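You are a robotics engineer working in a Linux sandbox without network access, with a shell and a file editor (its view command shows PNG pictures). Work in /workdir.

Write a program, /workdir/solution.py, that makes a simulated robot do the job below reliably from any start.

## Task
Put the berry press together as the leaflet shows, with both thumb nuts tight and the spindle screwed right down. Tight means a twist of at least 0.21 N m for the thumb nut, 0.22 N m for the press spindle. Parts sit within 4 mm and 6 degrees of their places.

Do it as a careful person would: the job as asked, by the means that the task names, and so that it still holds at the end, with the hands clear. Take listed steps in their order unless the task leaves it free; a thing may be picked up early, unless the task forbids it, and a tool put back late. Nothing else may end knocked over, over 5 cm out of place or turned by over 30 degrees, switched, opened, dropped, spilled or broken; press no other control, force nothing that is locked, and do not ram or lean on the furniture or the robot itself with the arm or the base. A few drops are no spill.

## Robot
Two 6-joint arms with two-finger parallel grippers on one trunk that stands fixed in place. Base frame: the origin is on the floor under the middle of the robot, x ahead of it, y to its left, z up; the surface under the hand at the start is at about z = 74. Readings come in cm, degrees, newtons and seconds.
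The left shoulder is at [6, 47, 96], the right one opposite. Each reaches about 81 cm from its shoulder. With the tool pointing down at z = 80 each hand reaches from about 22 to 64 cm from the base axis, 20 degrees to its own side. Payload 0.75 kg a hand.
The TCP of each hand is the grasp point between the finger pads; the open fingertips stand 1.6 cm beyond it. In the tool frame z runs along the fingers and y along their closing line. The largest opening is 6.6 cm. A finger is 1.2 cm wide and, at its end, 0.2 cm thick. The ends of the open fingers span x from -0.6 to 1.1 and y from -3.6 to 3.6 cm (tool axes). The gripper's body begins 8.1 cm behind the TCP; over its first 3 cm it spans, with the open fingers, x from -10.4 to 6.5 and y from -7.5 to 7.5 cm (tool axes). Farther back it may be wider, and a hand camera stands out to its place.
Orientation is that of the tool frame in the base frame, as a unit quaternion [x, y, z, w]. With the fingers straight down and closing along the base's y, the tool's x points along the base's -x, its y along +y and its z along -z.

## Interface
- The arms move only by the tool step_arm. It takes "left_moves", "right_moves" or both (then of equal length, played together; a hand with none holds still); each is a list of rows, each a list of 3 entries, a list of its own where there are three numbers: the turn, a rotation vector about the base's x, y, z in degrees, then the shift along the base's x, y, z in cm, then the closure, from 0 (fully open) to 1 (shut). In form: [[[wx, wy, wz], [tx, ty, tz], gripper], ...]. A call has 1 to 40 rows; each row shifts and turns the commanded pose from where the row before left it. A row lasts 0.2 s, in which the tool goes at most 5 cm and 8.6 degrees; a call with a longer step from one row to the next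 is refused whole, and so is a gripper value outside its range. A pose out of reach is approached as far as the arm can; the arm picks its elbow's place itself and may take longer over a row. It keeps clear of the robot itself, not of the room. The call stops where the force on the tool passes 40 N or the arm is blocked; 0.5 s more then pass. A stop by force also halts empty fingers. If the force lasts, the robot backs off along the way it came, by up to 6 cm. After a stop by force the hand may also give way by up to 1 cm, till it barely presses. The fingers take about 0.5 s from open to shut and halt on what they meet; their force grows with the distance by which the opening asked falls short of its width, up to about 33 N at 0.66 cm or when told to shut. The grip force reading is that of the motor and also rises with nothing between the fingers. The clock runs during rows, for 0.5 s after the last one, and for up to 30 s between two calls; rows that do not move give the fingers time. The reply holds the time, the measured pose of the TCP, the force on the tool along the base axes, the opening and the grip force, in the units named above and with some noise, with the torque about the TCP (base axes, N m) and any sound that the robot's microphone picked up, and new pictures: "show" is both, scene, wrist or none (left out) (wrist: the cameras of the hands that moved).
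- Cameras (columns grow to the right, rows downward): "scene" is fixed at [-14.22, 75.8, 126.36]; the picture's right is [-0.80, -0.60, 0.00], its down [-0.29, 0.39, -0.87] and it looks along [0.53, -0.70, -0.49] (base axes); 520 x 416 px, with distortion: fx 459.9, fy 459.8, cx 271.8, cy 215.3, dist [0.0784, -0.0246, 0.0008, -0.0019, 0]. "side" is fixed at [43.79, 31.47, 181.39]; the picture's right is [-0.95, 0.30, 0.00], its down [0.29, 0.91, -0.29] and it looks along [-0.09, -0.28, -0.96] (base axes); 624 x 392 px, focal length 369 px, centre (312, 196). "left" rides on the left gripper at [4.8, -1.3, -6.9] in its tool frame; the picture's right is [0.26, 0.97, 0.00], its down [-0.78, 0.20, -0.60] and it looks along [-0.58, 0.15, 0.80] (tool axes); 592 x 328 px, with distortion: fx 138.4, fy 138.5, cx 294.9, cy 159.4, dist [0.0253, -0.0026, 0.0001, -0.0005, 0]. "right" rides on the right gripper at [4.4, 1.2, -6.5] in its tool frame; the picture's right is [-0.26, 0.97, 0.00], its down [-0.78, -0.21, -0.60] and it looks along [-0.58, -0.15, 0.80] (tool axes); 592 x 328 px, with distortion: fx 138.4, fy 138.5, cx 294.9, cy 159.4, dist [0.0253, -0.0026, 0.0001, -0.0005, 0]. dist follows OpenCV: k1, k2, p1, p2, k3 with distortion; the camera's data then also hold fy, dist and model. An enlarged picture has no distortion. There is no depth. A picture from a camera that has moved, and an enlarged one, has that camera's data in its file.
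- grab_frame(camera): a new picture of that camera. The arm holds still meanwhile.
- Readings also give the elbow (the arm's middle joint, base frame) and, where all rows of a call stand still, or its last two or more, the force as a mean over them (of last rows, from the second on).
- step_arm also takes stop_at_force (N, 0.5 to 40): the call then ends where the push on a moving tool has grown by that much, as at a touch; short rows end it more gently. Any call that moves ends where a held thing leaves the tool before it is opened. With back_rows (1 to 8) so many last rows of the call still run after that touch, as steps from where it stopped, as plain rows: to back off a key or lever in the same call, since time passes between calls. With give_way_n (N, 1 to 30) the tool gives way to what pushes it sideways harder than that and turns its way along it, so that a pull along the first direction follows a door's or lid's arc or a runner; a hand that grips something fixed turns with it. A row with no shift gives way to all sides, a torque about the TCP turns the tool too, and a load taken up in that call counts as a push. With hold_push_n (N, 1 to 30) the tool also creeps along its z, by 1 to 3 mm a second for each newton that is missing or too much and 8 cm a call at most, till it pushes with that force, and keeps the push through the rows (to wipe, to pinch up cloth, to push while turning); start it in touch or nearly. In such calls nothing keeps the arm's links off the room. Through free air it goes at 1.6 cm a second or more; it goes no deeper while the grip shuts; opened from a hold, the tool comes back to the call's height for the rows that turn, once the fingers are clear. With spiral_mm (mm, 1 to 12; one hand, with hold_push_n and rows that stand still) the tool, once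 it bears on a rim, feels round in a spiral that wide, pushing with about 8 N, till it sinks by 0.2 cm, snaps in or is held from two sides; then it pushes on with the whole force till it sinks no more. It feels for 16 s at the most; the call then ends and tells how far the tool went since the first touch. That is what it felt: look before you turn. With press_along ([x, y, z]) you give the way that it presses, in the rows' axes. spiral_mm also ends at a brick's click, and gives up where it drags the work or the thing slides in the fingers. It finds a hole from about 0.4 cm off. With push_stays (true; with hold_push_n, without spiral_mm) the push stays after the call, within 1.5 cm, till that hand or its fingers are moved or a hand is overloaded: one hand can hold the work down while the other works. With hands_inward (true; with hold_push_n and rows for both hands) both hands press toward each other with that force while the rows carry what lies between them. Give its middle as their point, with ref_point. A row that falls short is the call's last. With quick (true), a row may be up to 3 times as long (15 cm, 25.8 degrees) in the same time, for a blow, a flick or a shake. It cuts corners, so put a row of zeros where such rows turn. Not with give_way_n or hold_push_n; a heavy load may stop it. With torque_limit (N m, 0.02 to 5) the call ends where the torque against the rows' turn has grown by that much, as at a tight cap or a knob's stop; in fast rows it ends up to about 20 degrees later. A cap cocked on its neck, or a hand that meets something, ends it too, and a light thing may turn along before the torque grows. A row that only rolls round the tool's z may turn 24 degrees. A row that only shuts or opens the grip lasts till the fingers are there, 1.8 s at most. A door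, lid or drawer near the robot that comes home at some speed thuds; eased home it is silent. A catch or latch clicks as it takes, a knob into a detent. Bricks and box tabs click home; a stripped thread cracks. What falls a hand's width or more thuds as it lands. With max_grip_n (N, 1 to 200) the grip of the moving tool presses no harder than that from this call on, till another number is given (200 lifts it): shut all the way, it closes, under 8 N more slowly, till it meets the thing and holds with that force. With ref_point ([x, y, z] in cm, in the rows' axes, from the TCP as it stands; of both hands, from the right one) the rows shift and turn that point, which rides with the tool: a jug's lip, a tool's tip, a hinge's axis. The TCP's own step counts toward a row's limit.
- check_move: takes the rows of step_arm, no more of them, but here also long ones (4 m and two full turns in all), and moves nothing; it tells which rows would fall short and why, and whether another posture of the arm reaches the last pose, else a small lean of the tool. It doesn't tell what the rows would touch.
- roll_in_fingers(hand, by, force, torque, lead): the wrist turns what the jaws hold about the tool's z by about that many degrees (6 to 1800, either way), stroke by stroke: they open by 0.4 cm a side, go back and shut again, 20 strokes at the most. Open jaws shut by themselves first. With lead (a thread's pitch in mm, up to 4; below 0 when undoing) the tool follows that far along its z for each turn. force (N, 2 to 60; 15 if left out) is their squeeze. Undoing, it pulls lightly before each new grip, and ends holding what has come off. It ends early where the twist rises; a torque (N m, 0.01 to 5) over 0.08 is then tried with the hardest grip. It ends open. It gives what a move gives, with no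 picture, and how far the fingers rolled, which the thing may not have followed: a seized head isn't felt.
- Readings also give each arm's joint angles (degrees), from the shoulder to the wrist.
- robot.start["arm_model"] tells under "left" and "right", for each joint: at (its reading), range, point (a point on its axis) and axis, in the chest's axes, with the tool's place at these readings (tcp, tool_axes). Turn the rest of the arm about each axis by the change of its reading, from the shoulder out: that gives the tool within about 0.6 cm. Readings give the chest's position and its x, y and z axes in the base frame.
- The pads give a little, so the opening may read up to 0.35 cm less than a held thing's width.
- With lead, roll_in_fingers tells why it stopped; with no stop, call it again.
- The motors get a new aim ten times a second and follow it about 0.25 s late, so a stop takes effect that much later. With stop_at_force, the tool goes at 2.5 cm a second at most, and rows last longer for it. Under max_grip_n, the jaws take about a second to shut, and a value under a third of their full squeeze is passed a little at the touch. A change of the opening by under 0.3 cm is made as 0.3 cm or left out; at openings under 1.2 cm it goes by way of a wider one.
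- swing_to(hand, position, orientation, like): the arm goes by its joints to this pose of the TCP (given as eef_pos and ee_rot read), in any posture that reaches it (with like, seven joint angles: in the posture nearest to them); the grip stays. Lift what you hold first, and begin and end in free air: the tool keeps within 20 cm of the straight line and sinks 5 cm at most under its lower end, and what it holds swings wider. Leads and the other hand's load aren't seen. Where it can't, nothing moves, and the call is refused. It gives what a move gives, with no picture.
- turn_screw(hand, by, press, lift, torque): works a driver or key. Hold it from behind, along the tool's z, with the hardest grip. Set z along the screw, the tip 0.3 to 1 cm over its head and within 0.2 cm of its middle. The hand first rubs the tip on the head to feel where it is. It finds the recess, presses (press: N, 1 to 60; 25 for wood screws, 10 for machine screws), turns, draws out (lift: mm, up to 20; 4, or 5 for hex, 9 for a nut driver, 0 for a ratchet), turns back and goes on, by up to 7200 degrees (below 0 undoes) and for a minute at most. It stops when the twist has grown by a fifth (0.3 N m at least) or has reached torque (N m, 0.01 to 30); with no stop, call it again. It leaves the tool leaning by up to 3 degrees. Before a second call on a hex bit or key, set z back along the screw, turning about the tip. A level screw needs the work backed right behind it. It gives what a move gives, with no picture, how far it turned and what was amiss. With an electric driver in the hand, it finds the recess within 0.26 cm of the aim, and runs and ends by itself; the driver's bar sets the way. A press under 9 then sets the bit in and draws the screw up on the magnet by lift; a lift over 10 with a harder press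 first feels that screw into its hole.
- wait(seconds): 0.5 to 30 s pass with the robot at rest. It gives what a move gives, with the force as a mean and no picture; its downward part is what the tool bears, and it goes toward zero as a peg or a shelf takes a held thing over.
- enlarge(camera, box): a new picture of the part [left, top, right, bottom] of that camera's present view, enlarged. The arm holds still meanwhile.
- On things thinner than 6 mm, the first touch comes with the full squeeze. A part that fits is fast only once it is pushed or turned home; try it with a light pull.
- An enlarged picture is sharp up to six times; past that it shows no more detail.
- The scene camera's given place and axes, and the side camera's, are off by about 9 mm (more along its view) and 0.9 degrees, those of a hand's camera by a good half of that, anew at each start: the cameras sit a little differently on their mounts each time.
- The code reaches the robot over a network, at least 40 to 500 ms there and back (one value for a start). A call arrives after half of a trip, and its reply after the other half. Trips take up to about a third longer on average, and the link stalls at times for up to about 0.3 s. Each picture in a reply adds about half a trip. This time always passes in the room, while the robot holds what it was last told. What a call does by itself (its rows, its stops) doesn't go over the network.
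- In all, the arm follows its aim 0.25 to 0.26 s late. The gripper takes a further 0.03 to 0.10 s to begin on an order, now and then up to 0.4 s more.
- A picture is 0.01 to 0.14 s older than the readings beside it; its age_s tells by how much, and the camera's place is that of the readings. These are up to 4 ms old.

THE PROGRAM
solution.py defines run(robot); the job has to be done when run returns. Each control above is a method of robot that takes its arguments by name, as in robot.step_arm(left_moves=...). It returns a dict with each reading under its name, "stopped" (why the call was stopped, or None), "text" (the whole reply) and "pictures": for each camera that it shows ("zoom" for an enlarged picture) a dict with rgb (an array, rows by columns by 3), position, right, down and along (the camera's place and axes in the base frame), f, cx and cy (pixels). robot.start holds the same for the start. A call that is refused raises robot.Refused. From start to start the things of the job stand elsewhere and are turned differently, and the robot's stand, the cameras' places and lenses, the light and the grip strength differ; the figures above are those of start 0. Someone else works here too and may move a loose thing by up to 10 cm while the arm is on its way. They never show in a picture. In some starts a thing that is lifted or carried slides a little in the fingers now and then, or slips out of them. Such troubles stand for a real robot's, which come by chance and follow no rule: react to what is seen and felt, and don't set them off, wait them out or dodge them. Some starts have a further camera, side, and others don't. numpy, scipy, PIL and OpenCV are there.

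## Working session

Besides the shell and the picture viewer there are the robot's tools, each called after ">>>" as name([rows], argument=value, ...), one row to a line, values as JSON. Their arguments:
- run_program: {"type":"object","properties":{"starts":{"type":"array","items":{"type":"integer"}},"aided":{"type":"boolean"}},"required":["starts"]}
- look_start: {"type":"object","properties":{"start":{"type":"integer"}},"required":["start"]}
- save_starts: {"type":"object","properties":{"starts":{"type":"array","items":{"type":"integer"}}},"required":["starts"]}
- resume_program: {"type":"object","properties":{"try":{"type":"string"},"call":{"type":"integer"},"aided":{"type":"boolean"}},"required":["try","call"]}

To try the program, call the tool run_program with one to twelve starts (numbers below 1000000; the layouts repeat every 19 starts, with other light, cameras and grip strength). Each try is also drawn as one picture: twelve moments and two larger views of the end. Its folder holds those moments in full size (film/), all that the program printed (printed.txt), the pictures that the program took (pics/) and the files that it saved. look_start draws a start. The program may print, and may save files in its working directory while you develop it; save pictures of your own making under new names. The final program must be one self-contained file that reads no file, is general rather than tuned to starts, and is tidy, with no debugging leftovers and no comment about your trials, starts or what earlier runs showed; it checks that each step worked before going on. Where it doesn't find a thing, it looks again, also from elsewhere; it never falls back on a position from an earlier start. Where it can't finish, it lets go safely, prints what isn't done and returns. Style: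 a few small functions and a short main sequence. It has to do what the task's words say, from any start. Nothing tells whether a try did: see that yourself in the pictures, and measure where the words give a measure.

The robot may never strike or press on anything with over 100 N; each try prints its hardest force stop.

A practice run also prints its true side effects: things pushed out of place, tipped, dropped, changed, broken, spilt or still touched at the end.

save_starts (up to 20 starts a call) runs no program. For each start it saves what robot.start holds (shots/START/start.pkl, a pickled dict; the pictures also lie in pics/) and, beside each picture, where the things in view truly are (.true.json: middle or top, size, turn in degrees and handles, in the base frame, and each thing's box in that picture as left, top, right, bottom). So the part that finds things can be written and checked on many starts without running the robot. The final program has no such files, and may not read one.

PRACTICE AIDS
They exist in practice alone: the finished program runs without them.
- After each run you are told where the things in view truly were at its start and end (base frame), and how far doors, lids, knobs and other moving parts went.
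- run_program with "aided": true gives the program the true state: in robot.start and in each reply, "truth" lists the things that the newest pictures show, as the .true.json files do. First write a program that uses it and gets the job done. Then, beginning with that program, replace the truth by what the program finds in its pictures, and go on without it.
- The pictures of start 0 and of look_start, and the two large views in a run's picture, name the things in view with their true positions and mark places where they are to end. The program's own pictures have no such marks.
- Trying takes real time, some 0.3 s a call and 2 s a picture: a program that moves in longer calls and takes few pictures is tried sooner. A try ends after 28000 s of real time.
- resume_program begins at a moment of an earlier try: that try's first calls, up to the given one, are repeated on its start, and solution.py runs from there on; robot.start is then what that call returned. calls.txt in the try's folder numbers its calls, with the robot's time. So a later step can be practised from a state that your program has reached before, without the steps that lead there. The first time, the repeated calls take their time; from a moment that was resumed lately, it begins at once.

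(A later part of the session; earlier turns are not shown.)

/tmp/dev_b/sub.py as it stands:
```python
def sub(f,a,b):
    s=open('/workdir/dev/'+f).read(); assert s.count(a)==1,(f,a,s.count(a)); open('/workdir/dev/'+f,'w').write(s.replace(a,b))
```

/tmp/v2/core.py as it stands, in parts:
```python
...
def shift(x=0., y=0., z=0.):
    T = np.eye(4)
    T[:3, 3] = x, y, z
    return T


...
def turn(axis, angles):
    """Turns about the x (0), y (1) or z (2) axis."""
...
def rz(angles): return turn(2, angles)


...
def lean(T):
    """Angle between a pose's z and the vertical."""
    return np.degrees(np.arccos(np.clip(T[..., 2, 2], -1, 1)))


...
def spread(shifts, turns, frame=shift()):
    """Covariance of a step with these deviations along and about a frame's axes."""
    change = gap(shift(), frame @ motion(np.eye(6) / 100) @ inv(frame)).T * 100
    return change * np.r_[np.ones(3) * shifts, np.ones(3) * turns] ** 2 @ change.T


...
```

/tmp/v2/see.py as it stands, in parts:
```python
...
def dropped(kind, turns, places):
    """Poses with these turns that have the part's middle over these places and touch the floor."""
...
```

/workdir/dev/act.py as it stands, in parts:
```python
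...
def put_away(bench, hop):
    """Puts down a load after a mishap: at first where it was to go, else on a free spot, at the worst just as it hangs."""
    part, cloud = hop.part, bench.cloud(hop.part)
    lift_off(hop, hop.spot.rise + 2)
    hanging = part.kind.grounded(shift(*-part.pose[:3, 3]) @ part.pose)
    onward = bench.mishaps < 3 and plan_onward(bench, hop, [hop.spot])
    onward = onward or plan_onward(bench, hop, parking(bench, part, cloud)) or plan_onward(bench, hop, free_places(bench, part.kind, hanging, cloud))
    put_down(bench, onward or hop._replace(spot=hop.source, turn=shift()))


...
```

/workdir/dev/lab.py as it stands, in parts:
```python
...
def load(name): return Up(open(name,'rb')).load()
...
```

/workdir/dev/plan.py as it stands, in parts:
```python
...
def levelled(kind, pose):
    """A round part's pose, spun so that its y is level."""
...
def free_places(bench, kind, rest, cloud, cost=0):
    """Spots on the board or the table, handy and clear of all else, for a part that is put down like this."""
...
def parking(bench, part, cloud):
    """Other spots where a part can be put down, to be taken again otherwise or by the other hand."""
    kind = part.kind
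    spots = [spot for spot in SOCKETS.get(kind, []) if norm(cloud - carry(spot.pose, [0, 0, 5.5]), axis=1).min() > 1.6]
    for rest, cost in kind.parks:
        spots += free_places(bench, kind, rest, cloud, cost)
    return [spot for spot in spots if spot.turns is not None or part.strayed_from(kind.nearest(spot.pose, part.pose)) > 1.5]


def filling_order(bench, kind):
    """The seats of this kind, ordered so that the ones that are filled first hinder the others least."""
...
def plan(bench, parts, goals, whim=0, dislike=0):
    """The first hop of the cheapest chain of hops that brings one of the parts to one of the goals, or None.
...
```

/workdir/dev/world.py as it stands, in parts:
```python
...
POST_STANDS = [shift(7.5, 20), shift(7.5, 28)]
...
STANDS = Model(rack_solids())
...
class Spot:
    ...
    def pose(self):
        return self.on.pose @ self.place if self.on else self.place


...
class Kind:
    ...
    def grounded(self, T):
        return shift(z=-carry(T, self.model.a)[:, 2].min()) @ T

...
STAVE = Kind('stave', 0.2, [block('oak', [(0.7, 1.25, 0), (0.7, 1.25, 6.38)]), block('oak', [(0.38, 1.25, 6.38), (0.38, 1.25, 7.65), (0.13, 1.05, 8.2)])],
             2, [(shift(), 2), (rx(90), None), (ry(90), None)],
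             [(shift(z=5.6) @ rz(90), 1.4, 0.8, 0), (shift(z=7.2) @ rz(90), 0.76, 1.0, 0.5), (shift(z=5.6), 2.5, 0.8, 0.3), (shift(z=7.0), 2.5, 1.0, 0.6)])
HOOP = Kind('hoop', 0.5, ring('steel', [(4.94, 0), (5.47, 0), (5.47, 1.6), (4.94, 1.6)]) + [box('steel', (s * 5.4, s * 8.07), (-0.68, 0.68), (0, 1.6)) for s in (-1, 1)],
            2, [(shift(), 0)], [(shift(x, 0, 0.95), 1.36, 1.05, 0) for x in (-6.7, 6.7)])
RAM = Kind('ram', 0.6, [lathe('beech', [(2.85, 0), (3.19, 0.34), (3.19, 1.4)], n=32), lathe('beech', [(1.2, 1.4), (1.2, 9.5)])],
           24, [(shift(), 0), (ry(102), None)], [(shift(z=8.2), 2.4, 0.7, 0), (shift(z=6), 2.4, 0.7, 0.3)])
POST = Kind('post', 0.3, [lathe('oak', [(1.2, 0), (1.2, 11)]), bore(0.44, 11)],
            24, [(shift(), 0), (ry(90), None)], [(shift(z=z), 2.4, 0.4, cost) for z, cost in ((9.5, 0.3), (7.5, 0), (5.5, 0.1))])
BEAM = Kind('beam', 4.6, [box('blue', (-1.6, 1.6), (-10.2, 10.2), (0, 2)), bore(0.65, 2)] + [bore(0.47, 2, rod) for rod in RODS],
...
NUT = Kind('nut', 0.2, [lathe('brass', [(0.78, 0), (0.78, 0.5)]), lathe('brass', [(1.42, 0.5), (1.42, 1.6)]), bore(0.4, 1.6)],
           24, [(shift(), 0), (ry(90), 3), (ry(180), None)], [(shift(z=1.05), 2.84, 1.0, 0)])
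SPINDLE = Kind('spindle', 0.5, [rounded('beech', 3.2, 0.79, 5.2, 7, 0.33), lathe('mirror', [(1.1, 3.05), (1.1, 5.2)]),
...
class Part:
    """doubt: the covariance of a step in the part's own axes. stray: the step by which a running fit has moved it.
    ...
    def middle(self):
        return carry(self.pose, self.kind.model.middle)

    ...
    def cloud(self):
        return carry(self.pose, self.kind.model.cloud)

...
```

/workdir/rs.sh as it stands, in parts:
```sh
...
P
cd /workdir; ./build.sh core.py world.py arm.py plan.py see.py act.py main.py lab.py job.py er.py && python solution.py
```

```bash
cd /workdir; cat dev/see.py
```

```text
from plan import *
from scipy.linalg import block_diag


# ------------------------------------------------------------------ seeing

def best_step(sights, frame, slopes, doubt, rounds=4, count=1500):
    """Searches, from coarse to fine, for the errors that bring edges onto the pictures'. sights: pairs of a view and edges.

    The edges move by `slopes @ errors` in the frame's axes; `doubt` is the errors' covariance."""
    root = np.linalg.cholesky(doubt + 1e-9 * np.eye(len(doubt)))
    sights = [(view, Edges(*(x[::1 + len(edges.point) // 250] for x in edges))) for view, edges in sights if len(edges.point) >= 8]
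    sways = [norm(view.pull(edges.point, view.across(edges.point, edges.along), frame) @ slopes @ root, axis=1).mean() for view, edges in sights]
    pool, size = np.zeros((1, len(doubt))), 1.3
    for _ in range(rounds if sights else 0):
        draws = np.vstack([pool, pool[RNG.integers(len(pool), size=count)] + size * RNG.standard_normal((count, len(doubt)))])
        steps = draws @ (slopes @ root).T
        moves = frame @ motion(steps) @ inv(frame)
        scores = sum(view.rate(edges, moves, max(2, 2 ** round(np.log2(0.5 * size * sway + 1e-9)))) * min(len(edges.point), 60)
                     for (view, edges), sway in zip(sights, sways))
        seen = np.linalg.pinv(slopes @ root, 1e-3) @ steps.T
        pool = seen.T[np.argsort(-scores * np.exp(-(seen ** 2).sum(0) / 150))[:25]]
        size *= 0.45
    return root @ pool[0]


TINTS = dict(  # log (red / green), log (blue / green) and log green, each less the board's
    floor=[(0, 0, 0), (0, 0, -0.5), (-0.41, 0.04, 0.25), (-0.41, 0.04, -0.3), (-0.14, 0.01, -0.1), (-0.28, 0.03, 0), (-0.2, 0.15, -1.2)],
    blue=[(-0.38, 0.31, 0.2), (-0.3, 0.25, -0.4)], steel=[(-0.23, 0.18, 0.6), (-0.17, 0.13, 0.1), (-0.12, 0.09, -0.3)],
    beech=[(-0.2, -0.02, 0.7), (-0.1, -0.08, 0.55), (-0.02, -0.13, 0.25), (0.03, -0.18, -0.1)],
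    oak=[(0.1, -0.29, -0.1), (0.06, -0.22, 0.3), (0, -0.15, 0.5)], brass=[(-0.25, -0.1, 0.8), (-0.23, -0.2, 0.7), (-0.15, -0.38, 0.6), (0, -0.55, 0.3), (0.05, -0.6, -0.2)])
TINTS['bright'] = TINTS['mirror'] = TINTS['steel']
TILTS = np.array([shift()] + [turn(axis, sign * angle) for angle in (12, 25, 40, 55) for sign in (1, -1) for axis in (0, 1)])


def tints(rgb):
    red, green, blue = np.moveaxis(np.log(np.clip(rgb, 0, 255) + 5), -1, 0)
    return np.stack([red - green, blue - green, green], -1)


def dropped(kind, turns, places):
    """Poses with these turns that have the part's middle over these places and touch the floor."""
    poses = turns.copy()
    poses[:, :3, 3] = np.c_[places, np.zeros(len(places))] - turns[:, :3, :3] @ kind.model.middle
    points = carry(poses, kind.model.cloud[::1 + len(kind.model.cloud) // 80])
    poses[:, 2, 3] += (floor_at(points) - points[..., 2]).max(1)
    return poses, np.ptp(floor_at(points), axis=1) > 0


def distinct(kind, poses, scores, count, apart):
    """Indices of the best poses that differ from each other."""
    order, chosen = np.argsort(-scores)[:3000], []
    corners = carry(poses[order], kind.model.corners)
    while len(order) and len(chosen) < count:
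        chosen.append(order[0])
        far = norm(corners - corners[0], axis=2).max(1) > apart
        order, corners = order[far], corners[far]
    return np.array(chosen, int)


def guesses(kind, view, likeness):
    """Resting poses at which a part would cover pixels that look like it, each with the share of such pixels."""
    def alike(points, every=1):
        u, v = np.moveaxis(np.clip(view.project(points) + 1.5, 0, view.size + 1).astype(int), -1, 0)
        return padded[kind.stuff_of[::every], v, u].mean(-1)

    def cover(poses):
        return alike(carry(poses, kind.samples))

    padded = np.pad(likeness, ((0, 0), (1, 1), (1, 1)), constant_values=0.2)
    places, found = grid(np.arange(-25, 15, 0.6), np.arange(-48, 48, 0.6)), []
    for rest in kind.rests:
        poses = []
        for T in rz(np.arange(0, 1 if kind.round and abs(rest[2, 2]) > 0.99 else 360, 10)) @ rest:
            marks = (kind.samples[::7] - kind.model.middle) @ T[:3, :3].T + carry(rest, kind.model.middle) * UP
            likely = np.argsort(-alike(np.c_[places, floor_at(places)][:, None] + marks, 7))[:30]
            poses.append(dropped(kind, np.tile(T, (30, 1, 1)), places[likely])[0])
        poses = np.concatenate(poses)
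        poses = poses[distinct(kind, poses, cover(poses), 12 // len(kind.rests) + 2, 1.5)]
        which, tilt, x, y = grid(range(len(poses)), range(len(TILTS)), span(0.8, 0.4), span(0.8, 0.4)).T
        which, tilt = which.astype(int), tilt.astype(int)
        poses, on_edge = dropped(kind, TILTS[tilt] @ poses[which], carry(poses, [kind.model.middle])[which, 0, :2] + np.c_[x, y])
        scores = cover(poses) * np.where(tilt == 0, 1, np.where(on_edge, 0.97, 0.8))
        best = scores.reshape(-1, 25).argmax(1) + np.arange(0, len(poses), 25)
        found += [(scores[k], poses[k]) for k in best[distinct(kind, poses[best], scores[best], 72 // len(kind.rests), 0.3)]]
    for spot in SOCKETS.get(kind, []):
        found += [(1.6 * cover(T), T) for T in spot.pose @ (kind.turns if spot.turns is None else spot.turns)]
    return [(score, pose) for score, pose in found if score > 0.45]


def resting_doubt(kind, pose, sideways=0.4):
    """The doubt of a part that was just found: small in height and tilt where it lies flat on one level."""
    floors = floor_at(carry(pose, kind.model.cloud))
    flat = min(norm(rest[2, :3] - pose[2, :3]) for rest in kind.rests) < 0.02 and np.ptp(floors) == 0
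    return spread((sideways, sideways, 0.1 if flat else 0.3), (1.5, 1.5, 6) if flat else 7, inv(pose) @ shift(*carry(pose, kind.model.middle)))


def sliding(far):
    """The doubt of a thing that may have slid about that far."""
    return spread((far, far, 0), (0, 0, 7 * far))


def standing_parts():
    """The base, and the staves and posts in their stands."""
    return [Part(BASE, shift(), sliding(0.1)), *(Part(STAVE, slot, spread((0.04, 0.04, 0.01), 0.7)) for slot in RACK), *(Part(POST, stand, sliding(0.2)) for stand in POST_STANDS)]


def find_board(picture, table_height=74):
    """The pose of the robot's base frame in the world's, from a fixed camera."""
    view, tried = View(picture), []
    scene = GROUND + [(part.kind.model, part.pose) for part in standing_parts()]
    for x, y, yaw in grid([35, 47, 59], [-16, -4, 8], [-15, 0, 15]):
        board = shift(x, y, table_height - TABLE_Z) @ rz(yaw)
        view.pose = inv(board) @ view.read
        edges = view.outline(scene, range(1, len(scene)), 12)
        steps = grid(span(7, 1), span(7, 1), [0], [0], [0], [-5, 0, 5])
        scores = view.rate(edges, motion(steps), 8)
        tried += [(scores[k], board @ motion(steps[k])) for k in np.argsort(-scores)[:2]]
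    found = []
    for _, board in sorted(tried, key=lambda t: -t[0])[:6]:
        view.pose = inv(board) @ view.read
        edges = view.outline(scene, range(1, len(scene)))
        move = motion(best_step([(view, edges)], shift(), np.eye(6), spread(1, (0.5, 0.5, 2))))
        found.append((view.rate(edges, move[None], 2)[0], board @ move))
    board = max(found, key=lambda t: t[0])[1]
    return inv(shift(*board[:2, 3], table_height - TABLE_Z) @ rz(heading(board)))


class Bench:
    """All that is believed about the hands and the parts."""

    def __init__(self, robot):
        base = find_board(robot.start['pictures']['scene'])
        self.hands, self.parts = [Hand(robot, side, base) for side in ('left', 'right')], standing_parts()
        self.troubles = Mishap, robot.Refused
        self.base, self.eye, self.lost, self.lookouts, self.mishaps = self.parts[0], Eye(robot, base), [], [], 0
        self.seats = {kind: [Spot(place, rise, on=self.base, turns=ANY_WAY if kind is SPINDLE else None) for place in places] for kind, (places, rise) in SEATS.items()}

    @property
    def stand(self):
        return sum(hand.stand for hand in self.hands) / 2

    def scene(self, view):
        """The ground, the parts and what the picture can show of the robot, as they stood for it."""
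        def fingers(tool, opening):
            return [(model, tool @ shift(y=side * opening / 2)) for model, side in FINGERS]

        platform = [(PLATFORM, self.stand)]
        if view.source is self.eye:
            view.pose = self.eye.pose
            arms = [piece for hand in self.hands for piece in fingers(hand.pose, hand.opening) + hand.limbs()]
            return GROUND + [(part.kind.model, part.pose) for part in self.parts] + arms + platform
        hand = view.source
        tool, view.pose = hand.tool_at(view.joints), hand.camera_at(view.joints)
        return GROUND + [(part.kind.model, tool @ hand.hold if part is hand.load else part.pose) for part in self.parts] + fingers(tool, view.opening) + platform

    def index(self, part):
        return len(GROUND) + self.parts.index(part)

    def landmarks(self, *without):
        """The board, its stands and the parts that lie still."""
        return [1, 2] + [self.index(part) for part in self.parts if part not in (*without, *(hand.load for hand in self.hands))]

    def loose(self, kind=None):
        """The parts (of one kind) that aren't in the press yet."""
        return [part for part in self.parts[1:] if not part.seat and kind in (None, part.kind)]

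    def riders(self, part):
        """A part with what is seated on it."""
        return [other for other in self.parts if other is part or other.seat and other.seat.on is part]

    def fingertips(self):
        return len(GROUND) + len(self.parts) + np.arange(2)

    def adjust(self, thing, step):
        thing.stray = thing.stray + step
        if thing in self.hands:
            thing.errors = thing.errors + step
        elif thing is self.eye:
            thing.pose = thing.pose @ motion(step)
        else:
            move = thing.pose @ motion(step) @ inv(thing.pose)
            for part in self.riders(thing):
                part.pose = move @ part.pose
        for hand in self.hands:
            if hand.load is thing:
                hand.hold = hand.hold @ motion(step)
            hand.carry_load()

    def equations(self, view, wanted, things, reach):
        """For each edge point: how it moves with the things' steps, how far it is off (both in units of its noise), and a weight."""
        edges = view.outline(self.scene(view), wanted)
        if not len(edges.point):
            return np.zeros((0, sum(len(thing.stray) for thing in things) + 2))
        sharpness = view.f[0] / norm(edges.point - view.pose[:3, 3], axis=1)
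        across, miss, weight = view.match(edges, round(reach * np.clip(0.1 * np.median(sharpness), 1, 3)))
        columns = []
        for thing in things:
            if thing in self.hands:
                carried = np.isin(edges.thing, [*self.fingertips(), thing.load and self.index(thing.load)])[:, None]
                columns.append(carried * view.pull(edges.point, across, thing.pose) @ thing.slopes(thing.tool_at)
                               - (thing is view.source) * view.pull(edges.point, across, view.pose) @ thing.slopes(thing.camera_at))
            elif thing is self.eye:
                columns.append(-view.pull(edges.point, across, view.pose) * (thing is view.source))
            else:
                columns.append(np.isin(edges.thing, [*map(self.index, self.riders(thing))])[:, None] * view.pull(edges.point, across, thing.pose))
        noise = np.hypot(0.35, np.where(edges.thing == 1, 0.3, 0.025) * sharpness)  # the board's edge shows as several lines
        found, expected = np.bincount(edges.thing, weight)[edges.thing], np.bincount(edges.thing)[edges.thing]
        return np.c_[np.c_[np.hstack(columns), miss] / noise[:, None], weight / (1 + found / 40) * np.clip(5 * found / expected - 0.5, 0, 1)]

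    def refine(self, views, wanted, things, reaches=(4, 3, 2)):
        """Least squares: adjusts the things till the wanted edges lie on the pictures'. Returns the doubts that remain."""
        prior = inv(block_diag(*(thing.doubt + 1e-8 * np.eye(len(thing.stray)) for thing in things)))
        ends = np.cumsum([len(thing.stray) for thing in things])
        blocks = [slice(end - len(thing.stray), end) for thing, end in zip(things, ends)]
        for reach in reaches:
            rows = np.vstack([self.equations(view, wanted, things, reach) for view in views])
            J, miss, step = rows[:, :-2], rows[:, -2], np.zeros(len(prior))
            for width in (reach, 2, 1.5, 1.5):
                weight = rows[:, -1] / (1 + ((miss - J @ step) / (1.5 * width)) ** 2) ** 2
                certainty = prior + J.T * weight @ J
                step = np.linalg.solve(certainty, J.T * weight @ miss - prior @ np.concatenate([thing.stray for thing in things]))
            for thing, block in zip(things, blocks):
                self.adjust(thing, step[block])
        doubt = inv(certainty)
        return [doubt[block, block] for block in blocks]

    def settle(self, views, wanted, things, reaches=(4, 3, 2)):
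        """Refines, and takes the outcome as what is believed from now on."""
        for thing, doubt in zip(things, self.refine(views, wanted, things, reaches)):
            thing.doubt, thing.stray = doubt, 0 * thing.stray

    def support(self, view, wanted):
        """The share of these things' edges that the picture bears out."""
        edges = view.outline(self.scene(view), wanted, 3)
        if not len(edges.point):
            return 0.
        across, miss, weight = view.match(edges, 4)
        tolerance = np.hypot(0.7, 0.06 * view.f[0] / norm(edges.point - view.pose[:3, 3], axis=1))
        return float(np.minimum(2 * weight, 1) * np.exp(-0.5 * (miss / tolerance) ** 2) @ balance(across) * len(miss) / (len(miss) + 8))

    def calibrate(self, views):
        """Finds how the camera sits on its hand, from the outlines of the fingers."""
        hand, view = views[0].source, views[0]
        edges = view.outline(self.scene(view), self.fingertips(), 3)
        self.adjust(hand, np.r_[np.zeros(9), best_step([(view, edges)], view.pose, -np.eye(6), hand.doubt[9:, 9:])])
        self.settle(views, self.fingertips(), [hand], (4, 3, 2, 2))
        return min(self.support(view, self.fingertips()) for view in views)

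    def set_eye(self):
        """Finds the fixed camera's pose."""
        view, wanted = self.eye.picture(BOARD.corners), self.landmarks()
        self.adjust(self.eye, best_step([(view, view.outline(self.scene(view), wanted))], view.pose, -np.eye(6), self.eye.doubt, 6))
        self.refine([view], wanted, [self.eye])
        views = [view] + [self.eye.picture(points) for points in (self.base.corners, np.vstack([part.corners for part in self.parts[1:11]]))]
        self.settle(views, wanted, [self.eye, *self.parts], (5, 3, 2, 2))
        return self.support(views[1], [self.index(self.base)])

    def pin(self, thing, views, wanted, widenings, enough):
        """Searches for a hand's errors or a part's pose; casts wider, by one more doubt after the other, till the support is enough."""
        def restore(states):
            for other, state in zip(things, states):
                vars(other).update(state)

        things, tried = self.hands + self.parts, []
        start, doubt = [dict(vars(other)) for other in things], thing.doubt + 1e-8 * np.eye(len(thing.stray))
        for more in [0, *widenings]:
            restore(start)
            thing.doubt = doubt + more
            sights = [(view, view.outline(self.scene(view), wanted)) for view in views]
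            frame, slopes = (views[0].pose, -thing.slopes(thing.camera_at)) if thing in self.hands else (thing.pose, np.eye(6))
            self.adjust(thing, best_step(sights, frame, slopes, thing.doubt, *((6, 2500) if tried or np.trace(doubt) > 150 else (3, 600))))
            self.refine(views, wanted, [thing])
            counts = np.minimum([len(edges.point) for _, edges in sights], 60)
            supports = np.array([self.support(view, wanted) for view in views]) * (thing in self.hands or np.clip(1.3 - thing.sunk, 0, 1))
            support = counts @ supports / max(counts.sum(), 1)
            tried.append((support - min(thing.stray @ np.linalg.solve(doubt, thing.stray) / 300, 0.15), support, [dict(vars(other)) for other in things]))
            if counts.sum() < 50 or tried[-1][0] > enough and (supports > 0.8 * enough)[counts > 40].all():
                break
        _, support, states = max(tried, key=lambda t: t[0])
        restore(states if support > 0.25 else start)
        return support

    def likeness(self, view, kind):
        """How much each pixel looks like each stuff of this kind of part; it counts little on known things and far from the board."""
        width, height = view.size // 4
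        rays = view.rays(4 * grid(range(height), range(width))[:, ::-1] + 1.5)
        which = cast(self.scene(view), view.pose[:3, 3], rays)[2].reshape(height, width)
        x, y, _ = (view.pose[:3, 3] + rays * (1 - view.pose[2, 3]) / np.minimum(rays[:, 2:], -0.01)).T
        taken = (which > 1) | ((np.abs(x + 5) > 23) | (np.abs(y) > 52)).reshape(height, width)
        taken = cv2.resize(np.float32(taken), tuple(view.size)) > 0.3
        tint = tints(view.rgb)
        if view.f[0] == view.source.lens.f[0] and (which == 1).sum() > 60:
            view.source.board_tint = np.median(cv2.resize(tint, (width, height))[which == 1], axis=0)
        tint = np.float32((tint - view.source.board_tint) * [1, 1, 0.15])
        apart = {name: np.min([norm(tint - np.float32([r, b, 0.15 * g]), axis=2) for r, b, g in shades], axis=0) for name, shades in TINTS.items()}
        nearest = np.min(list(apart.values()), axis=0)
        likes = (np.clip(0.5 + (apart['floor'] - apart[stuff]) / 0.08, 0, 1) * np.clip(1.5 - (apart[stuff] - nearest) / 0.06, 0, 1) for stuff in kind.stuffs)
        return np.array([cv2.GaussianBlur(np.where(taken, 0.2, like), (0, 0), view.f[0] / 150) for like in likes])

    def try_pose(self, views, kind, pose):
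        """A part fitted from this pose on, and how well the pictures bear it out."""
        part = Part(kind, pose, resting_doubt(kind, pose))
        self.parts.append(part)
        support, part.stray = self.pin(part, views, [self.index(part)], [], 1), np.zeros(6)
        return support, self.parts.pop()

    def identify(self, views, kind):
        """The best fit of a part of this kind to what no known thing accounts for in the first picture."""
        def promise(guess):
            cover, pose = guess
            return cover * views[0].rate(views[0].outline(GROUND + [(kind.model, pose)], [len(GROUND)], 6), nudges, 4).max()

        nudges = motion(grid(*[span(0.4, 0.2)] * 3, [0], [0], [0]))
        best = sorted(guesses(kind, views[0], self.likeness(views[0], kind)), key=promise)[-8:]
        fits = [(cover, *self.try_pose(views, kind, pose)) for cover, pose in best]
        return max(((support * min(cover + 0.2, 1), part) for cover, support, part in fits), key=lambda fit: fit[0], default=(0, None))

    def cloud(self, *without):
        """Points on all that stands in the way, with the front edge of the robot's own platform."""
        return np.vstack([STANDS.cloud, carry(self.stand, PLATFORM_EDGE)] + [part.cloud for part in self.parts if part not in without])

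    def look(self, hand, part=None, also=np.zeros((0, 3))):
        """Corrects the hand and the parts from a wide picture and enlarged ones of a part; tells how well that part is borne out."""
        views, press = [hand.picture()], self.riders(self.base)
        shaky = self.base.doubt[0, 0] > 0.3 ** 2
        self.bearing = self.pin(hand, views, self.landmarks(part, *press * bool(shaky)), [hand.first_doubt * (k / 6) ** 2 for k in range(1, 7)], 0.4)
        if part:
            views += [camera.picture(np.vstack([part.corners, also])) for camera in (hand, self.eye)]
        if shaky or self.support(views[0], [self.index(self.base)]) < 0.3:
            self.pin(self.base, views, [*map(self.index, press)], [sliding(1), sliding(4)], 0.4)
        if part not in (None, self.base):
            self.pin(part, views[1:], [self.index(part)], [8 * part.doubt, 35 * part.doubt], 0.5)
        for other in self.parts:
            other.loosen(sliding(0.01))
        self.settle(views, self.landmarks(part) + ([self.index(part)] if part else []), [hand, self.eye, *self.parts])
        return max(self.support(view, [self.index(part)]) for view in views[1:]) if part else views[0]

    def search(self, hand, kinds):
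        """Looks for a part of each of these kinds that isn't known yet."""
        def close_ups(part):
            return [camera.picture(part.middle + 1.3 * (part.corners - part.middle)) for camera in (hand, self.eye)]

        wide = self.look(hand)
        for kind in kinds:
            last = next((part for part in self.lost if part.kind is kind), None)
            fits = [(0.4, None)]
            if last and wide.inside(wide.project(last.corners)).all():
                support, part = self.try_pose(close_ups(last), kind, last.pose)
                fits.append((support - 0.1, part))
            if fits[-1][0] < 0.6:
                quality, part = self.identify([wide], kind)
                fits += [self.identify(close_ups(part), kind)] if quality > 0.3 else []
            _, part = max(fits, key=lambda fit: fit[0])
            if part:
                self.parts.append(part)
                self.lost = [other for other in self.lost if other is not last]
```

```bash
cd /workdir; grep -vE "follow|send" runs/038_start57/log.txt | sed -n '/PLAN ram/,$p' | cut -c1-210 | head -70; ls runs/038_start57/*.pkl
```

```text
[411 633s] PLAN ram [ -4.8  -34.58   4.79] right 2.4 tilt 45>45 to [-2.33  2.22  2.02] [ 64.  62.  48. -43.  39.  55.]
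[412 637s]   open 3.20 -> 3.17 F0.1 [-0.08 -0.09  0.24  0.   -0.47 -0.12]
[417 647s] pin base q0.00 [0. 0. 0. 0. 0. 0.]
[417 647s] look r b0.92 q0.91 hand [-0.03  0.05 -0.01  0.26 -0.1  -0.06] ram [ 0.02 -0.07 -0.03  0.19 -0.22  0.  ] at [ -4.8  -34.66   4.76] lean 0.1 true-est [ 0.    0.06 -0.06] tilt 0 yaw -151.0 base [-2.33  
[420 652s]   open 0.00 -> 2.29 F23.0 [ 0.06  0.02 -0.11  0.36 -0.16  0.04]
[422 656s] DROPPING ram [ -4.76 -34.45  25.14]
[423 658s] SOUND heard: thud
[423 658s]   open 3.60 -> 3.59 F0.0 [ 0.01 -0.08  0.09 -0.1  -0.05  0.11]
[424 659s]   open 0.00 -> 0.0 F18.1 [-0.05 -0.02  0.03 -0.19  0.18  0.03]
[425 660s] MISHAP the ram slipped out of the fingers
[425 660s] FORGET ram [ -4.77 -34.6   24.91] true-est [  0.17   0.1  -20.21] tilt 0 yaw -151.0
[426 661s]   open 1.20 -> 1.2 F0.1 [ 0.03 -0.03  0.02 -0.11 -0.11 -0.04]
[429 666s] pin base q0.00 [0. 0. 0. 0. 0. 0.]
[429 666s] look r b0.73 q0.00 hand [ 0.05 -0.05  0.03  0.12 -0.1   0.16] base [-2.33  2.22 -0.01]
[433 666s] identify ram q0.85 [ -4.62 -34.5    4.73] lean 0 true-est [ 0.02 -0.   -0.03] tilt 0 yaw -151.0
[435 673s] pin base q0.00 [0. 0. 0. 0. 0. 0.]
[435 673s] look r b0.73 q0.00 hand [ 0.03 -0.08 -0.01 -0.01 -0.06 -0.03] base [-2.33  2.22 -0.01]
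[437 677s] pin base q0.00 [0. 0. 0. 0. 0. 0.]
[437 677s] look r b0.75 q0.00 hand [ 0.01  0.02  0.06  0.08 -0.02  0.08] base [-2.33  2.22 -0.01]
[439 680s] pin base q0.00 [0. 0. 0. 0. 0. 0.]
[439 680s] look r b0.73 q0.00 hand [-0.05 -0.12  0.01  0.09 -0.08 -0.1 ] base [-2.33  2.22 -0.01]
[441 685s] look r b0.79 q0.00 hand [ 0.1   0.03 -0.08 -0.25  0.01  0.15] base [-2.32  2.21 -0.01]
[444 693s] look l b0.62 q0.00 hand [-0.05  0.02  0.04  0.02 -0.22  0.12] base [-2.32  2.22 -0.02]
[449 702s] look r b0.73 q0.00 hand [ 0.02 -0.02 -0.03 -0.11  0.12  0.12] base [-2.32  2.22 -0.02]
[453 706s] pin base q0.20 [0. 0. 0. 0. 0. 0.]
[453 706s] look r b0.81 q0.00 hand [ 0.02 -0.02  0.    0.05  0.04  0.06] base [-2.33  2.22 -0.01]
[455 711s] look r b0.72 q0.00 hand [-0.02  0.01 -0.01  0.02  0.11 -0.01] base [-2.34  2.22  0.01]
[458 720s] look l b0.61 q0.00 hand [ 0.    0.06 -0.06  0.05 -0.02 -0.04] base [-2.33  2.21  0.01]
[461 729s] look r b0.67 q0.00 hand [ 0.04 -0.01 -0.02  0.02 -0.13  0.12] base [-2.33  2.21  0.02]
[464 736s] look l b0.58 q0.00 hand [ 0.07  0.03 -0.1   0.03 -0.02 -0.  ] base [-2.33  2.23  0.06]
[466 741s] look l b0.62 q0.00 hand [-0.01  0.07  0.    0.02 -0.01 -0.12] base [-2.34  2.23 -0.  ]
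[468 745s] look l b0.67 q0.00 hand [ 0.04  0.03 -0.08  0.01 -0.01  0.  ] base [-2.33  2.22  0.02]
[468 745s] PLAN ram [ -4.65 -34.45   4.81] right 2.4 tilt 45>45 to [-2.33  2.22  2.02] [ 64.  62.  48. -43.  39.  55.]
[471 757s]   open 3.20 -> 3.2 F0.1 [ 0.01 -0.01  0.    0.04 -0.1  -0.05]
[474 757s] pin base q0.00 [0. 0. 0. 0. 0. 0.]
[474 757s] look r b0.89 q0.92 hand [-0.06  0.02  0.    0.05 -0.07 -0.04] ram [ 0.   -0.08 -0.04  0.    0.1  -0.  ] at [ -4.64 -34.54   4.77] lean 0.1 true-est [ 0.04  0.04 -0.07] tilt 0 yaw -151.0 base [-2.33  
[478 764s]   open 0.00 -> 2.29 F22.8 [ 0.    0.01 -0.04 -0.08  0.07 -0.03]
[483 772s] look r b0.66 q0.71 hand [-0.04 -0.08 -0.13 -0.11 -0.09  0.27] ram [-0.12 -0.22 -0.04 -0.63 -0.25  0.27] at [-2.56  1.91 18.35] lean 1.3 true-est [-0.04 -0.01 -0.05] tilt 1 yaw -32.0 base [-2.32  2.23
[488 776s] look r b0.66 q0.81 hand [ 0.01 -0.01  0.02  0.06  0.03  0.13] ram [ 0.   -0.01  0.02  0.02 -0.    0.13] at [-2.32  2.29 16.19] lean 0.2 true-est [0.02 0.01 0.01] tilt 1 yaw -32.0 base [-2.32  2.23  0
[504 799s] pin ram q0.72 [-0.95 -0.37  0.1  -2.52  6.59  0.11]
[504 799s] look r b0.57 q0.73 hand [-0.01 -0.03 -0.    0.03  0.11  0.09] ram [-0.98 -0.39  0.1  -2.54  6.81  0.19] at [-1.85  2.13  9.83] lean 5.4 true-est [-0.05 -0.03 -0.03] tilt 5 yaw -32.0 base [-2.33  2.21
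[511 811s] pin ram q0.76 [-0.94 -0.55  0.1  -3.99  6.94  0.07]
[511 811s] look r b0.61 q0.78 hand [ 0.01  0.03 -0.02 -0.14 -0.02  0.1 ] ram [-0.93 -0.54  0.08 -4.12  6.89  0.18] at [-1.79  2.01  9.8 ] lean 6.3 true-est [-0.01 -0.01  0.  ] tilt 6 yaw -32.0 base [-2.33  2.21
[511 811s] MISHAP the ram has slid in the fingers
[516 819s] look r b0.81 q0.78 hand [ 0.07 -0.02 -0.    0.05 -0.1  -0.02] ram [ 0.02 -0.04  0.01 -0.09  0.43 -0.02] at [-2.08  2.25 19.15] lean 0.2 true-est [-0.02 -0.05 -0.05] tilt 0 yaw -46.0 base [-2.32  2.23
[520 821s] look r b0.73 q0.72 hand [ 0.07 -0.   -0.02 -0.02  0.02  0.09] ram [ 0.06  0.   -0.01  0.09  0.03  0.09] at [-2.36  2.23 16.26] lean 0.2 true-est [-0.04 -0.03  0.04] tilt 0 yaw -47.0 base [-2.32  2.23
[532 839s] look r b0.51 q0.83 hand [ 0.01  0.04  0.03 -0.02 -0.04  0.01] ram [-0.39 -0.08  0.02 -0.9   2.97  0.05] at [-2.02  2.48  9.9 ] lean 1.7 true-est [0.02 0.02 0.  ] tilt 2 yaw -47.0 base [-2.34  2.22  0
[539 851s] look r b0.55 q0.84 hand [ 0.01 -0.01 -0.01 -0.12 -0.11 -0.13] ram [-0.36 -0.09  0.02 -0.49  2.88 -0.1 ] at [-1.86  2.3   9.81] lean 1.7 true-est [-0.04 -0.   -0.01] tilt 2 yaw -46.0 base [-2.33  2.23
[547 864s] look r b0.57 q0.79 hand [ 0.02  0.02 -0.03 -0.14  0.03 -0.01] ram [-0.17 -0.02 -0.03 -0.33  1.45  0.03] at [-2.14  2.59  9.81] lean 1.7 true-est [-0.06 -0.09 -0.01] tilt 2 yaw -46.0 base [-2.33  2.24
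[554 875s] look r b0.58 q0.78 hand [ 0.05  0.01  0.   -0.06 -0.02  0.  ] ram [-0.01  0.09  0.02  0.57  0.53  0.03] at [-2.2   2.83  9.78] lean 2.6 true-est [ 0.   -0.03  0.02] tilt 3 yaw -46.0 base [-2.33  2.24
[562 888s] look r b0.61 q0.76 hand [ 0.04  0.01  0.03 -0.02  0.05  0.06] ram [-0.17 -0.07  0.05 -0.52  1.54  0.1 ] at [-2.16  2.72  9.82] lean 1.5 true-est [-0.04 -0.02 -0.02] tilt 2 yaw -46.0 base [-2.33  2.25
[562 888s] MISHAP the ram has slid in the fingers
[567 899s] pin base q0.06 [0. 0. 0. 0. 0. 0.]
[567 899s] look r b0.58 q0.86 hand [ 0.31 -0.07 -0.07  0.05 -0.14  0.16] ram [ 0.2  -0.31 -0.53 -1.3   0.87  0.13] at [ -5.61 -32.3    8.93] lean 2.0 true-est [ 0.01 -0.   -0.03] tilt 2 yaw -138.0 base [-2.33  
[571 902s] pin base q0.00 [0. 0. 0. 0. 0. 0.]
[571 902s] look r b0.67 q0.89 hand [ 0.07 -0.1   0.01  0.    0.15  0.31] ram [ 0.05 -0.1   0.   -0.22  0.1   0.31] at [ -6.   -31.93   5.93] lean 0.1 true-est [-0.    0.03 -0.03] tilt 0 yaw -138.0 base [-2.33  
[578 908s] pin base q0.00 [0. 0. 0. 0. 0. 0.]
[578 908s] look r b0.72 q0.90 hand [ 0.09 -0.07  0.01  0.03  0.07  0.04] ram [ 0.05 -0.06  0.01 -0.22  0.28  0.04] at [ -5.82 -32.01   4.75] lean 0.2 true-est [0.02 0.01 0.05] tilt 0 yaw -138.0 base [-2.33  2.2
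[579 911s]   open 3.20 -> 3.17 F0.0 [-0.03  0.08 -0.05  0.19 -0.07 -0.09]
[583 913s] pin base q0.00 [0. 0. 0. 0. 0. 0.]
[583 913s] look r b0.79 q0.91 hand [ 0.06 -0.1   0.02 -0.03 -0.05  0.06] ram [ 0.17 -0.03  0.02 -0.04  0.1   0.  ] at [ -5.82 -32.03   4.77] lean 0.1 true-est [ 0.02  0.03 -0.07] tilt 0 yaw -138.0 base [-2.33  
[583 913s] PLAN ram [ -5.82 -32.03   4.77] right 2.4 tilt 45>45 to [-2.33  2.25  2.02] [ 64.  62.  48. -43.  39.  54.]
[587 917s] pin base q0.00 [0. 0. 0. 0. 0. 0.]
[587 917s] look r b0.84 q0.91 hand [ 0.09 -0.09  0.04 -0.05 -0.11 -0.13] ram [-0.    0.01 -0.02 -0.13  0.02  0.  ] at [ -5.82 -32.01   4.75] lean 0.2 true-est [ 0.02  0.01 -0.05] tilt 0 yaw -138.0 base [-2.33  
[590 922s]   open 0.00 -> 2.29 F23.1 [ 0.05 -0.01  0.01 -0.07 -0.02  0.18]
[595 931s] look r b0.63 q0.76 hand [ 0.02 -0.08 -0.07 -0.04  0.15 -0.12] ram [-0.07 -0.18  0.01 -0.53  0.25 -0.11] at [-2.54  1.93 18.45] lean 1.3 true-est [ 0.04 -0.03 -0.05] tilt 1 yaw -18.0 base [-2.32  2.24
[599 933s] look r b0.65 q0.79 hand [ 0.01  0.   -0.03 -0.03 -0.01  0.15] ram [ 0.02 -0.   -0.03 -0.05 -0.    0.15] at [-2.17  2.3  16.24] lean 0.2 true-est [-0.03  0.   -0.04] tilt 0 yaw -18.0 base [-2.31  2.24
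[614 956s] look r b0.56 q0.78 hand [-0.03  0.01  0.01 -0.02  0.13  0.04] ram [-0.26  0.21  0.06  1.51  1.57  0.12] at [-2.33  2.94  9.77] lean 3.5 true-est [ 0.03 -0.04  0.03] tilt 4 yaw -16.0 base [-2.33  2.22
[621 968s] look r b0.58 q0.74 hand [ 0.04 -0.02 -0.05  0.03  0.1   0.02] ram [-0.1   0.04 -0.01  0.46  1.01  0.06] at [-2.12  2.83  9.81] lean 2.5 true-est [ 0.02 -0.03 -0.01] tilt 3 yaw -16.0 base [-2.33  2.23
[629 981s] look r b0.60 q0.76 hand [ 0.04 -0.    0.04  0.05  0.04  0.09] ram [ 0.03 -0.02  0.08 -0.08 -0.07  0.08] at [-2.14  2.77  9.86] lean 2.2 true-est [ 0.04  0.03 -0.06] tilt 3 yaw -16.0 base [-2.32  2.23
runs/038_start57/ck200.pkl
runs/038_start57/ck308.pkl
runs/038_start57/ck40.pkl
runs/038_start57/ck411.pkl
runs/038_start57/ck63.pkl
runs/038_start57/ck893.pkl
```

```bash
cd /workdir/dev; cat o31.py; cat > o34.py <<'P'
# fallen stave/post as the last of its kind: can it be planned?
from lab import *
import glob
R=np.random.default_rng(1)
kind={'stave':STAVE,'post':POST}[sys.argv[1]]
for s in sys.argv[2:]:
    ck=sorted(glob.glob(f'/workdir/runs/038_start{s}/ck*.pkl'),key=lambda f:int(f.split('ck')[-1][:-4]))
    _,b=load(ck[-2]); 
    for h in b.hands: h.load=h.hop=None
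    b.parts=[p for p in b.parts if p.kind not in (STAVE,POST)]
    order=None
    def seat_all(k,seats):
        for seat in seats:
            p=Part(k,seat.pose,spread(.1,1)); p.seat=seat; b.parts.append(p)
    if kind is STAVE:
        b.parts+=[Part(POST,T,spread(.1,1)) for T in POST_STANDS]
        order=filling_order(b,STAVE); seat_all(STAVE,order[:-1])
    else:
        b.parts=[p for p in b.parts if p.kind not in (HOOP,RAM)]
        for k in STAVE,HOOP,RAM: seat_all(k,b.seats[k])
        order=filling_order(b,POST); seat_all(POST,order[:-1])
    out=[]
    while len(out)<10:
        rest=kind.rests[1+R.integers(len(kind.rests)-1)]
        xy=R.uniform([-16,-5],[10,36])
        T,_=dropped(kind,(rz(R.uniform(0,360))@rest)[None],xy[None]); T=T[0]
        p=Part(kind,T,spread(.1,1))
        d=cKDTree(b.cloud()).query(p.cloud)[0].min()
        if d<.4:
            p.pose=shift(z=1.39)@T
            if not .05<cKDTree(b.cloud()).query(p.cloud)[0].min() or cKDTree(STANDS.cloud).query(p.cloud)[0].min()>.3 or cKDTree(b.base.cloud).query(p.cloud)[0].min()<1: continue
        b.parts.append(p); t=time.time(); hop=plan(b,[p],[order[-1]]); b.parts.pop()
        out.append(bool(hop)); print(s,p.middle.round(1),'OK' if hop else 'NONE',*((hop.hand.side,hop.width,f'tilt {180-lean(p.pose@hop.grasp):.0f}>{180-lean((hop.spot.pose@hop.turn)@hop.grasp):.0f}',hop.spot.pose[:3,3].round(0)) if hop else ()),f'{time.time()-t:.0f}s')
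P
(python o34.py stave 61 59 > /tmp/s1.txt &  python o34.py post 61 59 > /tmp/s2.txt; wait); cat /tmp/s1.txt /tmp/s2.txt
```

```text
from offl2 import *
from lab import load
for a in sys.argv[1:]:
    n,b,*_=load('/workdir/runs/'+a); t=''; t0=time.time(); p0=b.base.pose[:2,3]
    for _ in range(6):
        if norm(b.base.pose[:2,3])<3.5: break
        hop,w=plan_slide(b,np.zeros(2),0); t+=tell(hop)+f'{w[:2]}'
        if not hop: break
        T=b.base.pose@hop.grasp; t+=f'room{tool_room(T[None],0.8,b.cloud(b.base))[0]:.1f} spin{BASE.costs[np.abs(BASE.grasps - hop.grasp).sum((1, 2)).argmin()]:.0f}'
        for p in b.riders(b.base): p.pose=shift(*w)@p.pose
    print(a,p0,t,f'{time.time()-t0:.0f}s')
61 [8.7 0.9 1.3] OK right 1.4 tilt 45>45 [-12. -28.   0.] 2s
61 [-3.4 35.2  1.3] NONE 2s
61 [ 2.8 17.2  2.6] NONE 2s
61 [ 9.2 16.2  0.7] NONE 2s
61 [-9.2 29.4  2.6] OK left 1.4 tilt 30>60 [-8. 34.  0.] 2s
61 [-2.7 25.9  2.1] OK left 2.5 tilt 8>82 [-0. 34.  0.] 2s
61 [ 1.8 27.3  2.1] OK left 2.5 tilt 45>45 [-8. 28.  0.] 2s
61 [-3.5 31.7  2.1] NONE 2s
61 [ 2.9 21.8  2.1] OK left 2.5 tilt 15>75 [-0. 34.  0.] 2s
61 [ 3.8 23.6  2.1] NONE 2s
59 [-6.2 12.3  1.3] OK left 1.4 tilt 30>60 [-16.   4.   0.] 2s
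59 [-0.8 29.4  2.1] OK left 2.5 tilt 30>60 [-16.   4.   0.] 2s
59 [-6.5 13.4  1.3] NONE 2s
59 [-10.7   6.6   1.3] NONE 3s
59 [-7.9 18.6  2.6] OK right 1.4 tilt 30>60 [-16. -16.   0.] 2s
59 [ 7.9 23.3  0.7] NONE 3s
59 [3.1 2.7 0.7] NONE 2s
59 [-10.   29.5   2.6] OK left 1.4 tilt 52>38 [-16.   4.   0.] 2s
59 [ 0.3 23.4  2.1] NONE 3s
59 [-8.  11.2  0.7] NONE 2s
61 [-2.7 34.   2.6] OK left 2.4 tilt 52>38 [-3. 11.  2.] 1s
61 [8.7 7.8 1.2] NONE 4s
61 [-7.4 27.3  2.6] OK left 2.4 tilt 22>68 [-3. 11.  2.] 4s
61 [ 9.  24.7  1.2] NONE 4s
61 [ 4.2 20.1  2.6] OK left 2.4 tilt 27>68 [-3. 11.  2.] 4s
61 [-15.   16.7   2.6] NONE 4s
61 [ 6.4 30.9  2.6] OK left 2.4 tilt 15>75 [-3. 11.  2.] 4s
61 [ 2.7 29.3  2.6] OK left 2.4 tilt 47>45 [-3. 11.  2.] 1s
61 [ 7.3 12.3  1.2] NONE 4s
61 [-9.6 26.5  2.6] OK left 2.4 tilt 52>38 [-3. 11.  2.] 1s
59 [ 5.6 -2.4  1.2] NONE 4s
59 [-15.8   5.8   1.2] OK right 2.4 tilt 33>60 [ -4. -11.   2.] 4s
59 [-13.2  21.    2.6] OK left 2.4 tilt 15>75 [-10.  12.   0.] 4s
59 [ 2.9 21.8  2.6] OK left 2.4 tilt 30>60 [-10.  12.   0.] 4s
59 [ 6.6 20.9  1.2] NONE 4s
59 [-7.1 17.3  2.6] OK left 2.4 tilt 38>52 [-14.   6.   0.] 4s
59 [9.9 5.  1.2] NONE 4s
59 [-0.8 29.4  2.6] OK left 2.4 tilt 30>60 [-14.   6.   0.] 4s
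59 [ 9.3 26.8  1.2] NONE 4s
59 [ 3.7 19.5  2.6] NONE 4s
```

```bash
cd /workdir/dev; python - <<'P'
from sub import sub
sub('world.py',"""(shift(z=5.6), 2.5, 0.8, 0.3), (shift(z=7.0), 2.5, 1.0, 0.6)])""","""(shift(z=5.6), 2.5, 0.8, 0.3), (shift(z=7.0), 2.5, 1.0, 0.6),
              (shift(z=5.2), 2.5, 1.3, 4), (shift(z=3), 2.5, 1.3, 6), (shift(z=3) @ rz(90), 1.4, 1.0, 6)])""")
sub('world.py',"""[(shift(z=z), 2.4, 0.4, cost) for z, cost in ((9.5, 0.3), (7.5, 0), (5.5, 0.1))])""","""[(shift(z=z), 2.4, depth, cost) for z, depth, cost in ((9.5, 0.4, 0.3), (7.5, 0.4, 0), (5.5, 0.4, 0.1), (8, 1, 4), (4, 1, 4))])""")
sub('world.py',"""[(shift(z=1.05), 2.84, 1.0, 0)])""","""[(shift(z=1.05), 2.84, 1.0, 0), (shift(z=0.85), 2.84, 1.2, 6)])""")
sub('plan.py',"""    for rest, cost in kind.parks:
        spots += free_places(bench, kind, rest, cloud, cost)
""","""    as_it_lies = max(zip(kind.rests, kind.rest_costs), key=lambda rest: np.abs(rest[0][2, :3] @ levelled(kind, part.pose)[2, :3]))
    for rest, cost in kind.parks + [(as_it_lies[0], 5)] * (as_it_lies[1] is None):
        spots += free_places(bench, kind, rest, cloud, cost)
""")
P
grep -n "parks\|\.rests" *.py | grep -v "^o\|^t\|^e" 
```

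```text
act.py:239:    rest = BEAM.grounded(ry(45)) if part.kind is BEAM and lean(part.pose) > 60 else part.kind.parks[0][0]
plan.py:87:    as_it_lies = max(zip(kind.rests, kind.rest_costs), key=lambda rest: np.abs(rest[0][2, :3] @ levelled(kind, part.pose)[2, :3]))
plan.py:88:    for rest, cost in kind.parks + [(as_it_lies[0], 5)] * (as_it_lies[1] is None):
see.py:72:    for rest in kind.rests:
see.py:79:        poses = poses[distinct(kind, poses, cover(poses), 12 // len(kind.rests) + 2, 1.5)]
see.py:85:        found += [(scores[k], poses[k]) for k in best[distinct(kind, poses[best], scores[best], 72 // len(kind.rests), 0.3)]]
see.py:94:    flat = min(norm(rest[2, :3] - pose[2, :3]) for rest in kind.rests) < 0.02 and np.ptp(floors) == 0
world.py:131:        self.rests = [self.grounded(T) for T, _ in rests]
world.py:132:        self.parks = [(self.grounded(T), cost) for T, cost in rests if cost is not None]
```

```bash
cd /workdir/dev; python - <<'P'
from sub import sub
sub('plan.py',"""    as_it_lies = max(zip(kind.rests, kind.rest_costs), key=lambda rest: np.abs(rest[0][2, :3] @ levelled(kind, part.pose)[2, :3]))
    for rest, cost in kind.parks + [(as_it_lies[0], 5)] * (as_it_lies[1] is None):
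""","""    for rest, cost in kind.parks + [(part.as_it_is, 5)] * (kind in (STAVE, POST, RAM) and lean(part.pose) > 60):
""")
sub('world.py','''    @property
    def sunk(self):''','''    @property
    def as_it_is(self):
        """How it would rest on a flat if it kept its present turn."""
        return self.kind.grounded(shift(*-self.pose[:3, 3]) @ self.pose)

    @property
    def sunk(self):''')
sub('act.py',"""    hanging = part.kind.grounded(shift(*-part.pose[:3, 3]) @ part.pose)
""","")
sub('act.py',"free_places(bench, part.kind, hanging, cloud)","free_places(bench, part.kind, part.as_it_is, cloud)")
P
(python o34.py stave 61 59 > /tmp/s1.txt &  python o34.py post 61 59 > /tmp/s2.txt; wait); cat /tmp/s1.txt /tmp/s2.txt
```

```text
61 [-2.7 34.   2.6] OK left 2.4 tilt 52>38 [-3. 11.  2.] 1sTraceback (most recent call last):
  File "/workdir/dev/o34.py", line 32, in <module>
    b.parts.append(p); t=time.time(); hop=plan(b,[p],[order[-1]]); b.parts.pop()
                                          ~~~~^^^^^^^^^^^^^^^^^^^
  File "/workdir/dev/plan.py", line 145, in plan
    for spot in batch():
                ~~~~~^^
  File "/workdir/dev/plan.py", line 144, in <lambda>
    for batch in (lambda: goals), (lambda: parking(bench, parts[0], cloud)):
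                                           ~~~~~~~^^^^^^^^^^^^^^^^^^^^^^^^
  File "/workdir/dev/plan.py", line 87, in parking
    for rest, cost in kind.parks + [(part.as_it_is, 5)] * (kind in (STAVE, POST, RAM) and lean(part.pose) > 60):
                                   ~~~~~~~~~~~~~~~~~~~~~^~~~~~~~~~~~~~~~~~~~~~~~~~~~~~~~~~~~~~~~~~~~~~~~~~~~~~~
TypeError: can't multiply sequence by non-int of type 'numpy.bool'
Traceback (most recent call last):
  File "/workdir/dev/o34.py", line 32, in <module>
    b.parts.append(p); t=time.time(); hop=plan(b,[p],[order[-1]]); b.parts.pop()
                                          ~~~~^^^^^^^^^^^^^^^^^^^
  File "/workdir/dev/plan.py", line 145, in plan
    for spot in batch():
                ~~~~~^^
  File "/workdir/dev/plan.py", line 144, in <lambda>
    for batch in (lambda: goals), (lambda: parking(bench, parts[0], cloud)):
                                           ~~~~~~~^^^^^^^^^^^^^^^^^^^^^^^^
  File "/workdir/dev/plan.py", line 87, in parking
    for rest, cost in kind.parks + [(part.as_it_is, 5)] * (kind in (STAVE, POST, RAM) and lean(part.pose) > 60):
                                   ~~~~~~~~~~~~~~~~~~~~~^~~~~~~~~~~~~~~~~~~~~~~~~~~~~~~~~~~~~~~~~~~~~~~~~~~~~~~
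TypeError: can't multiply sequence by non-int of type 'numpy.bool'
```

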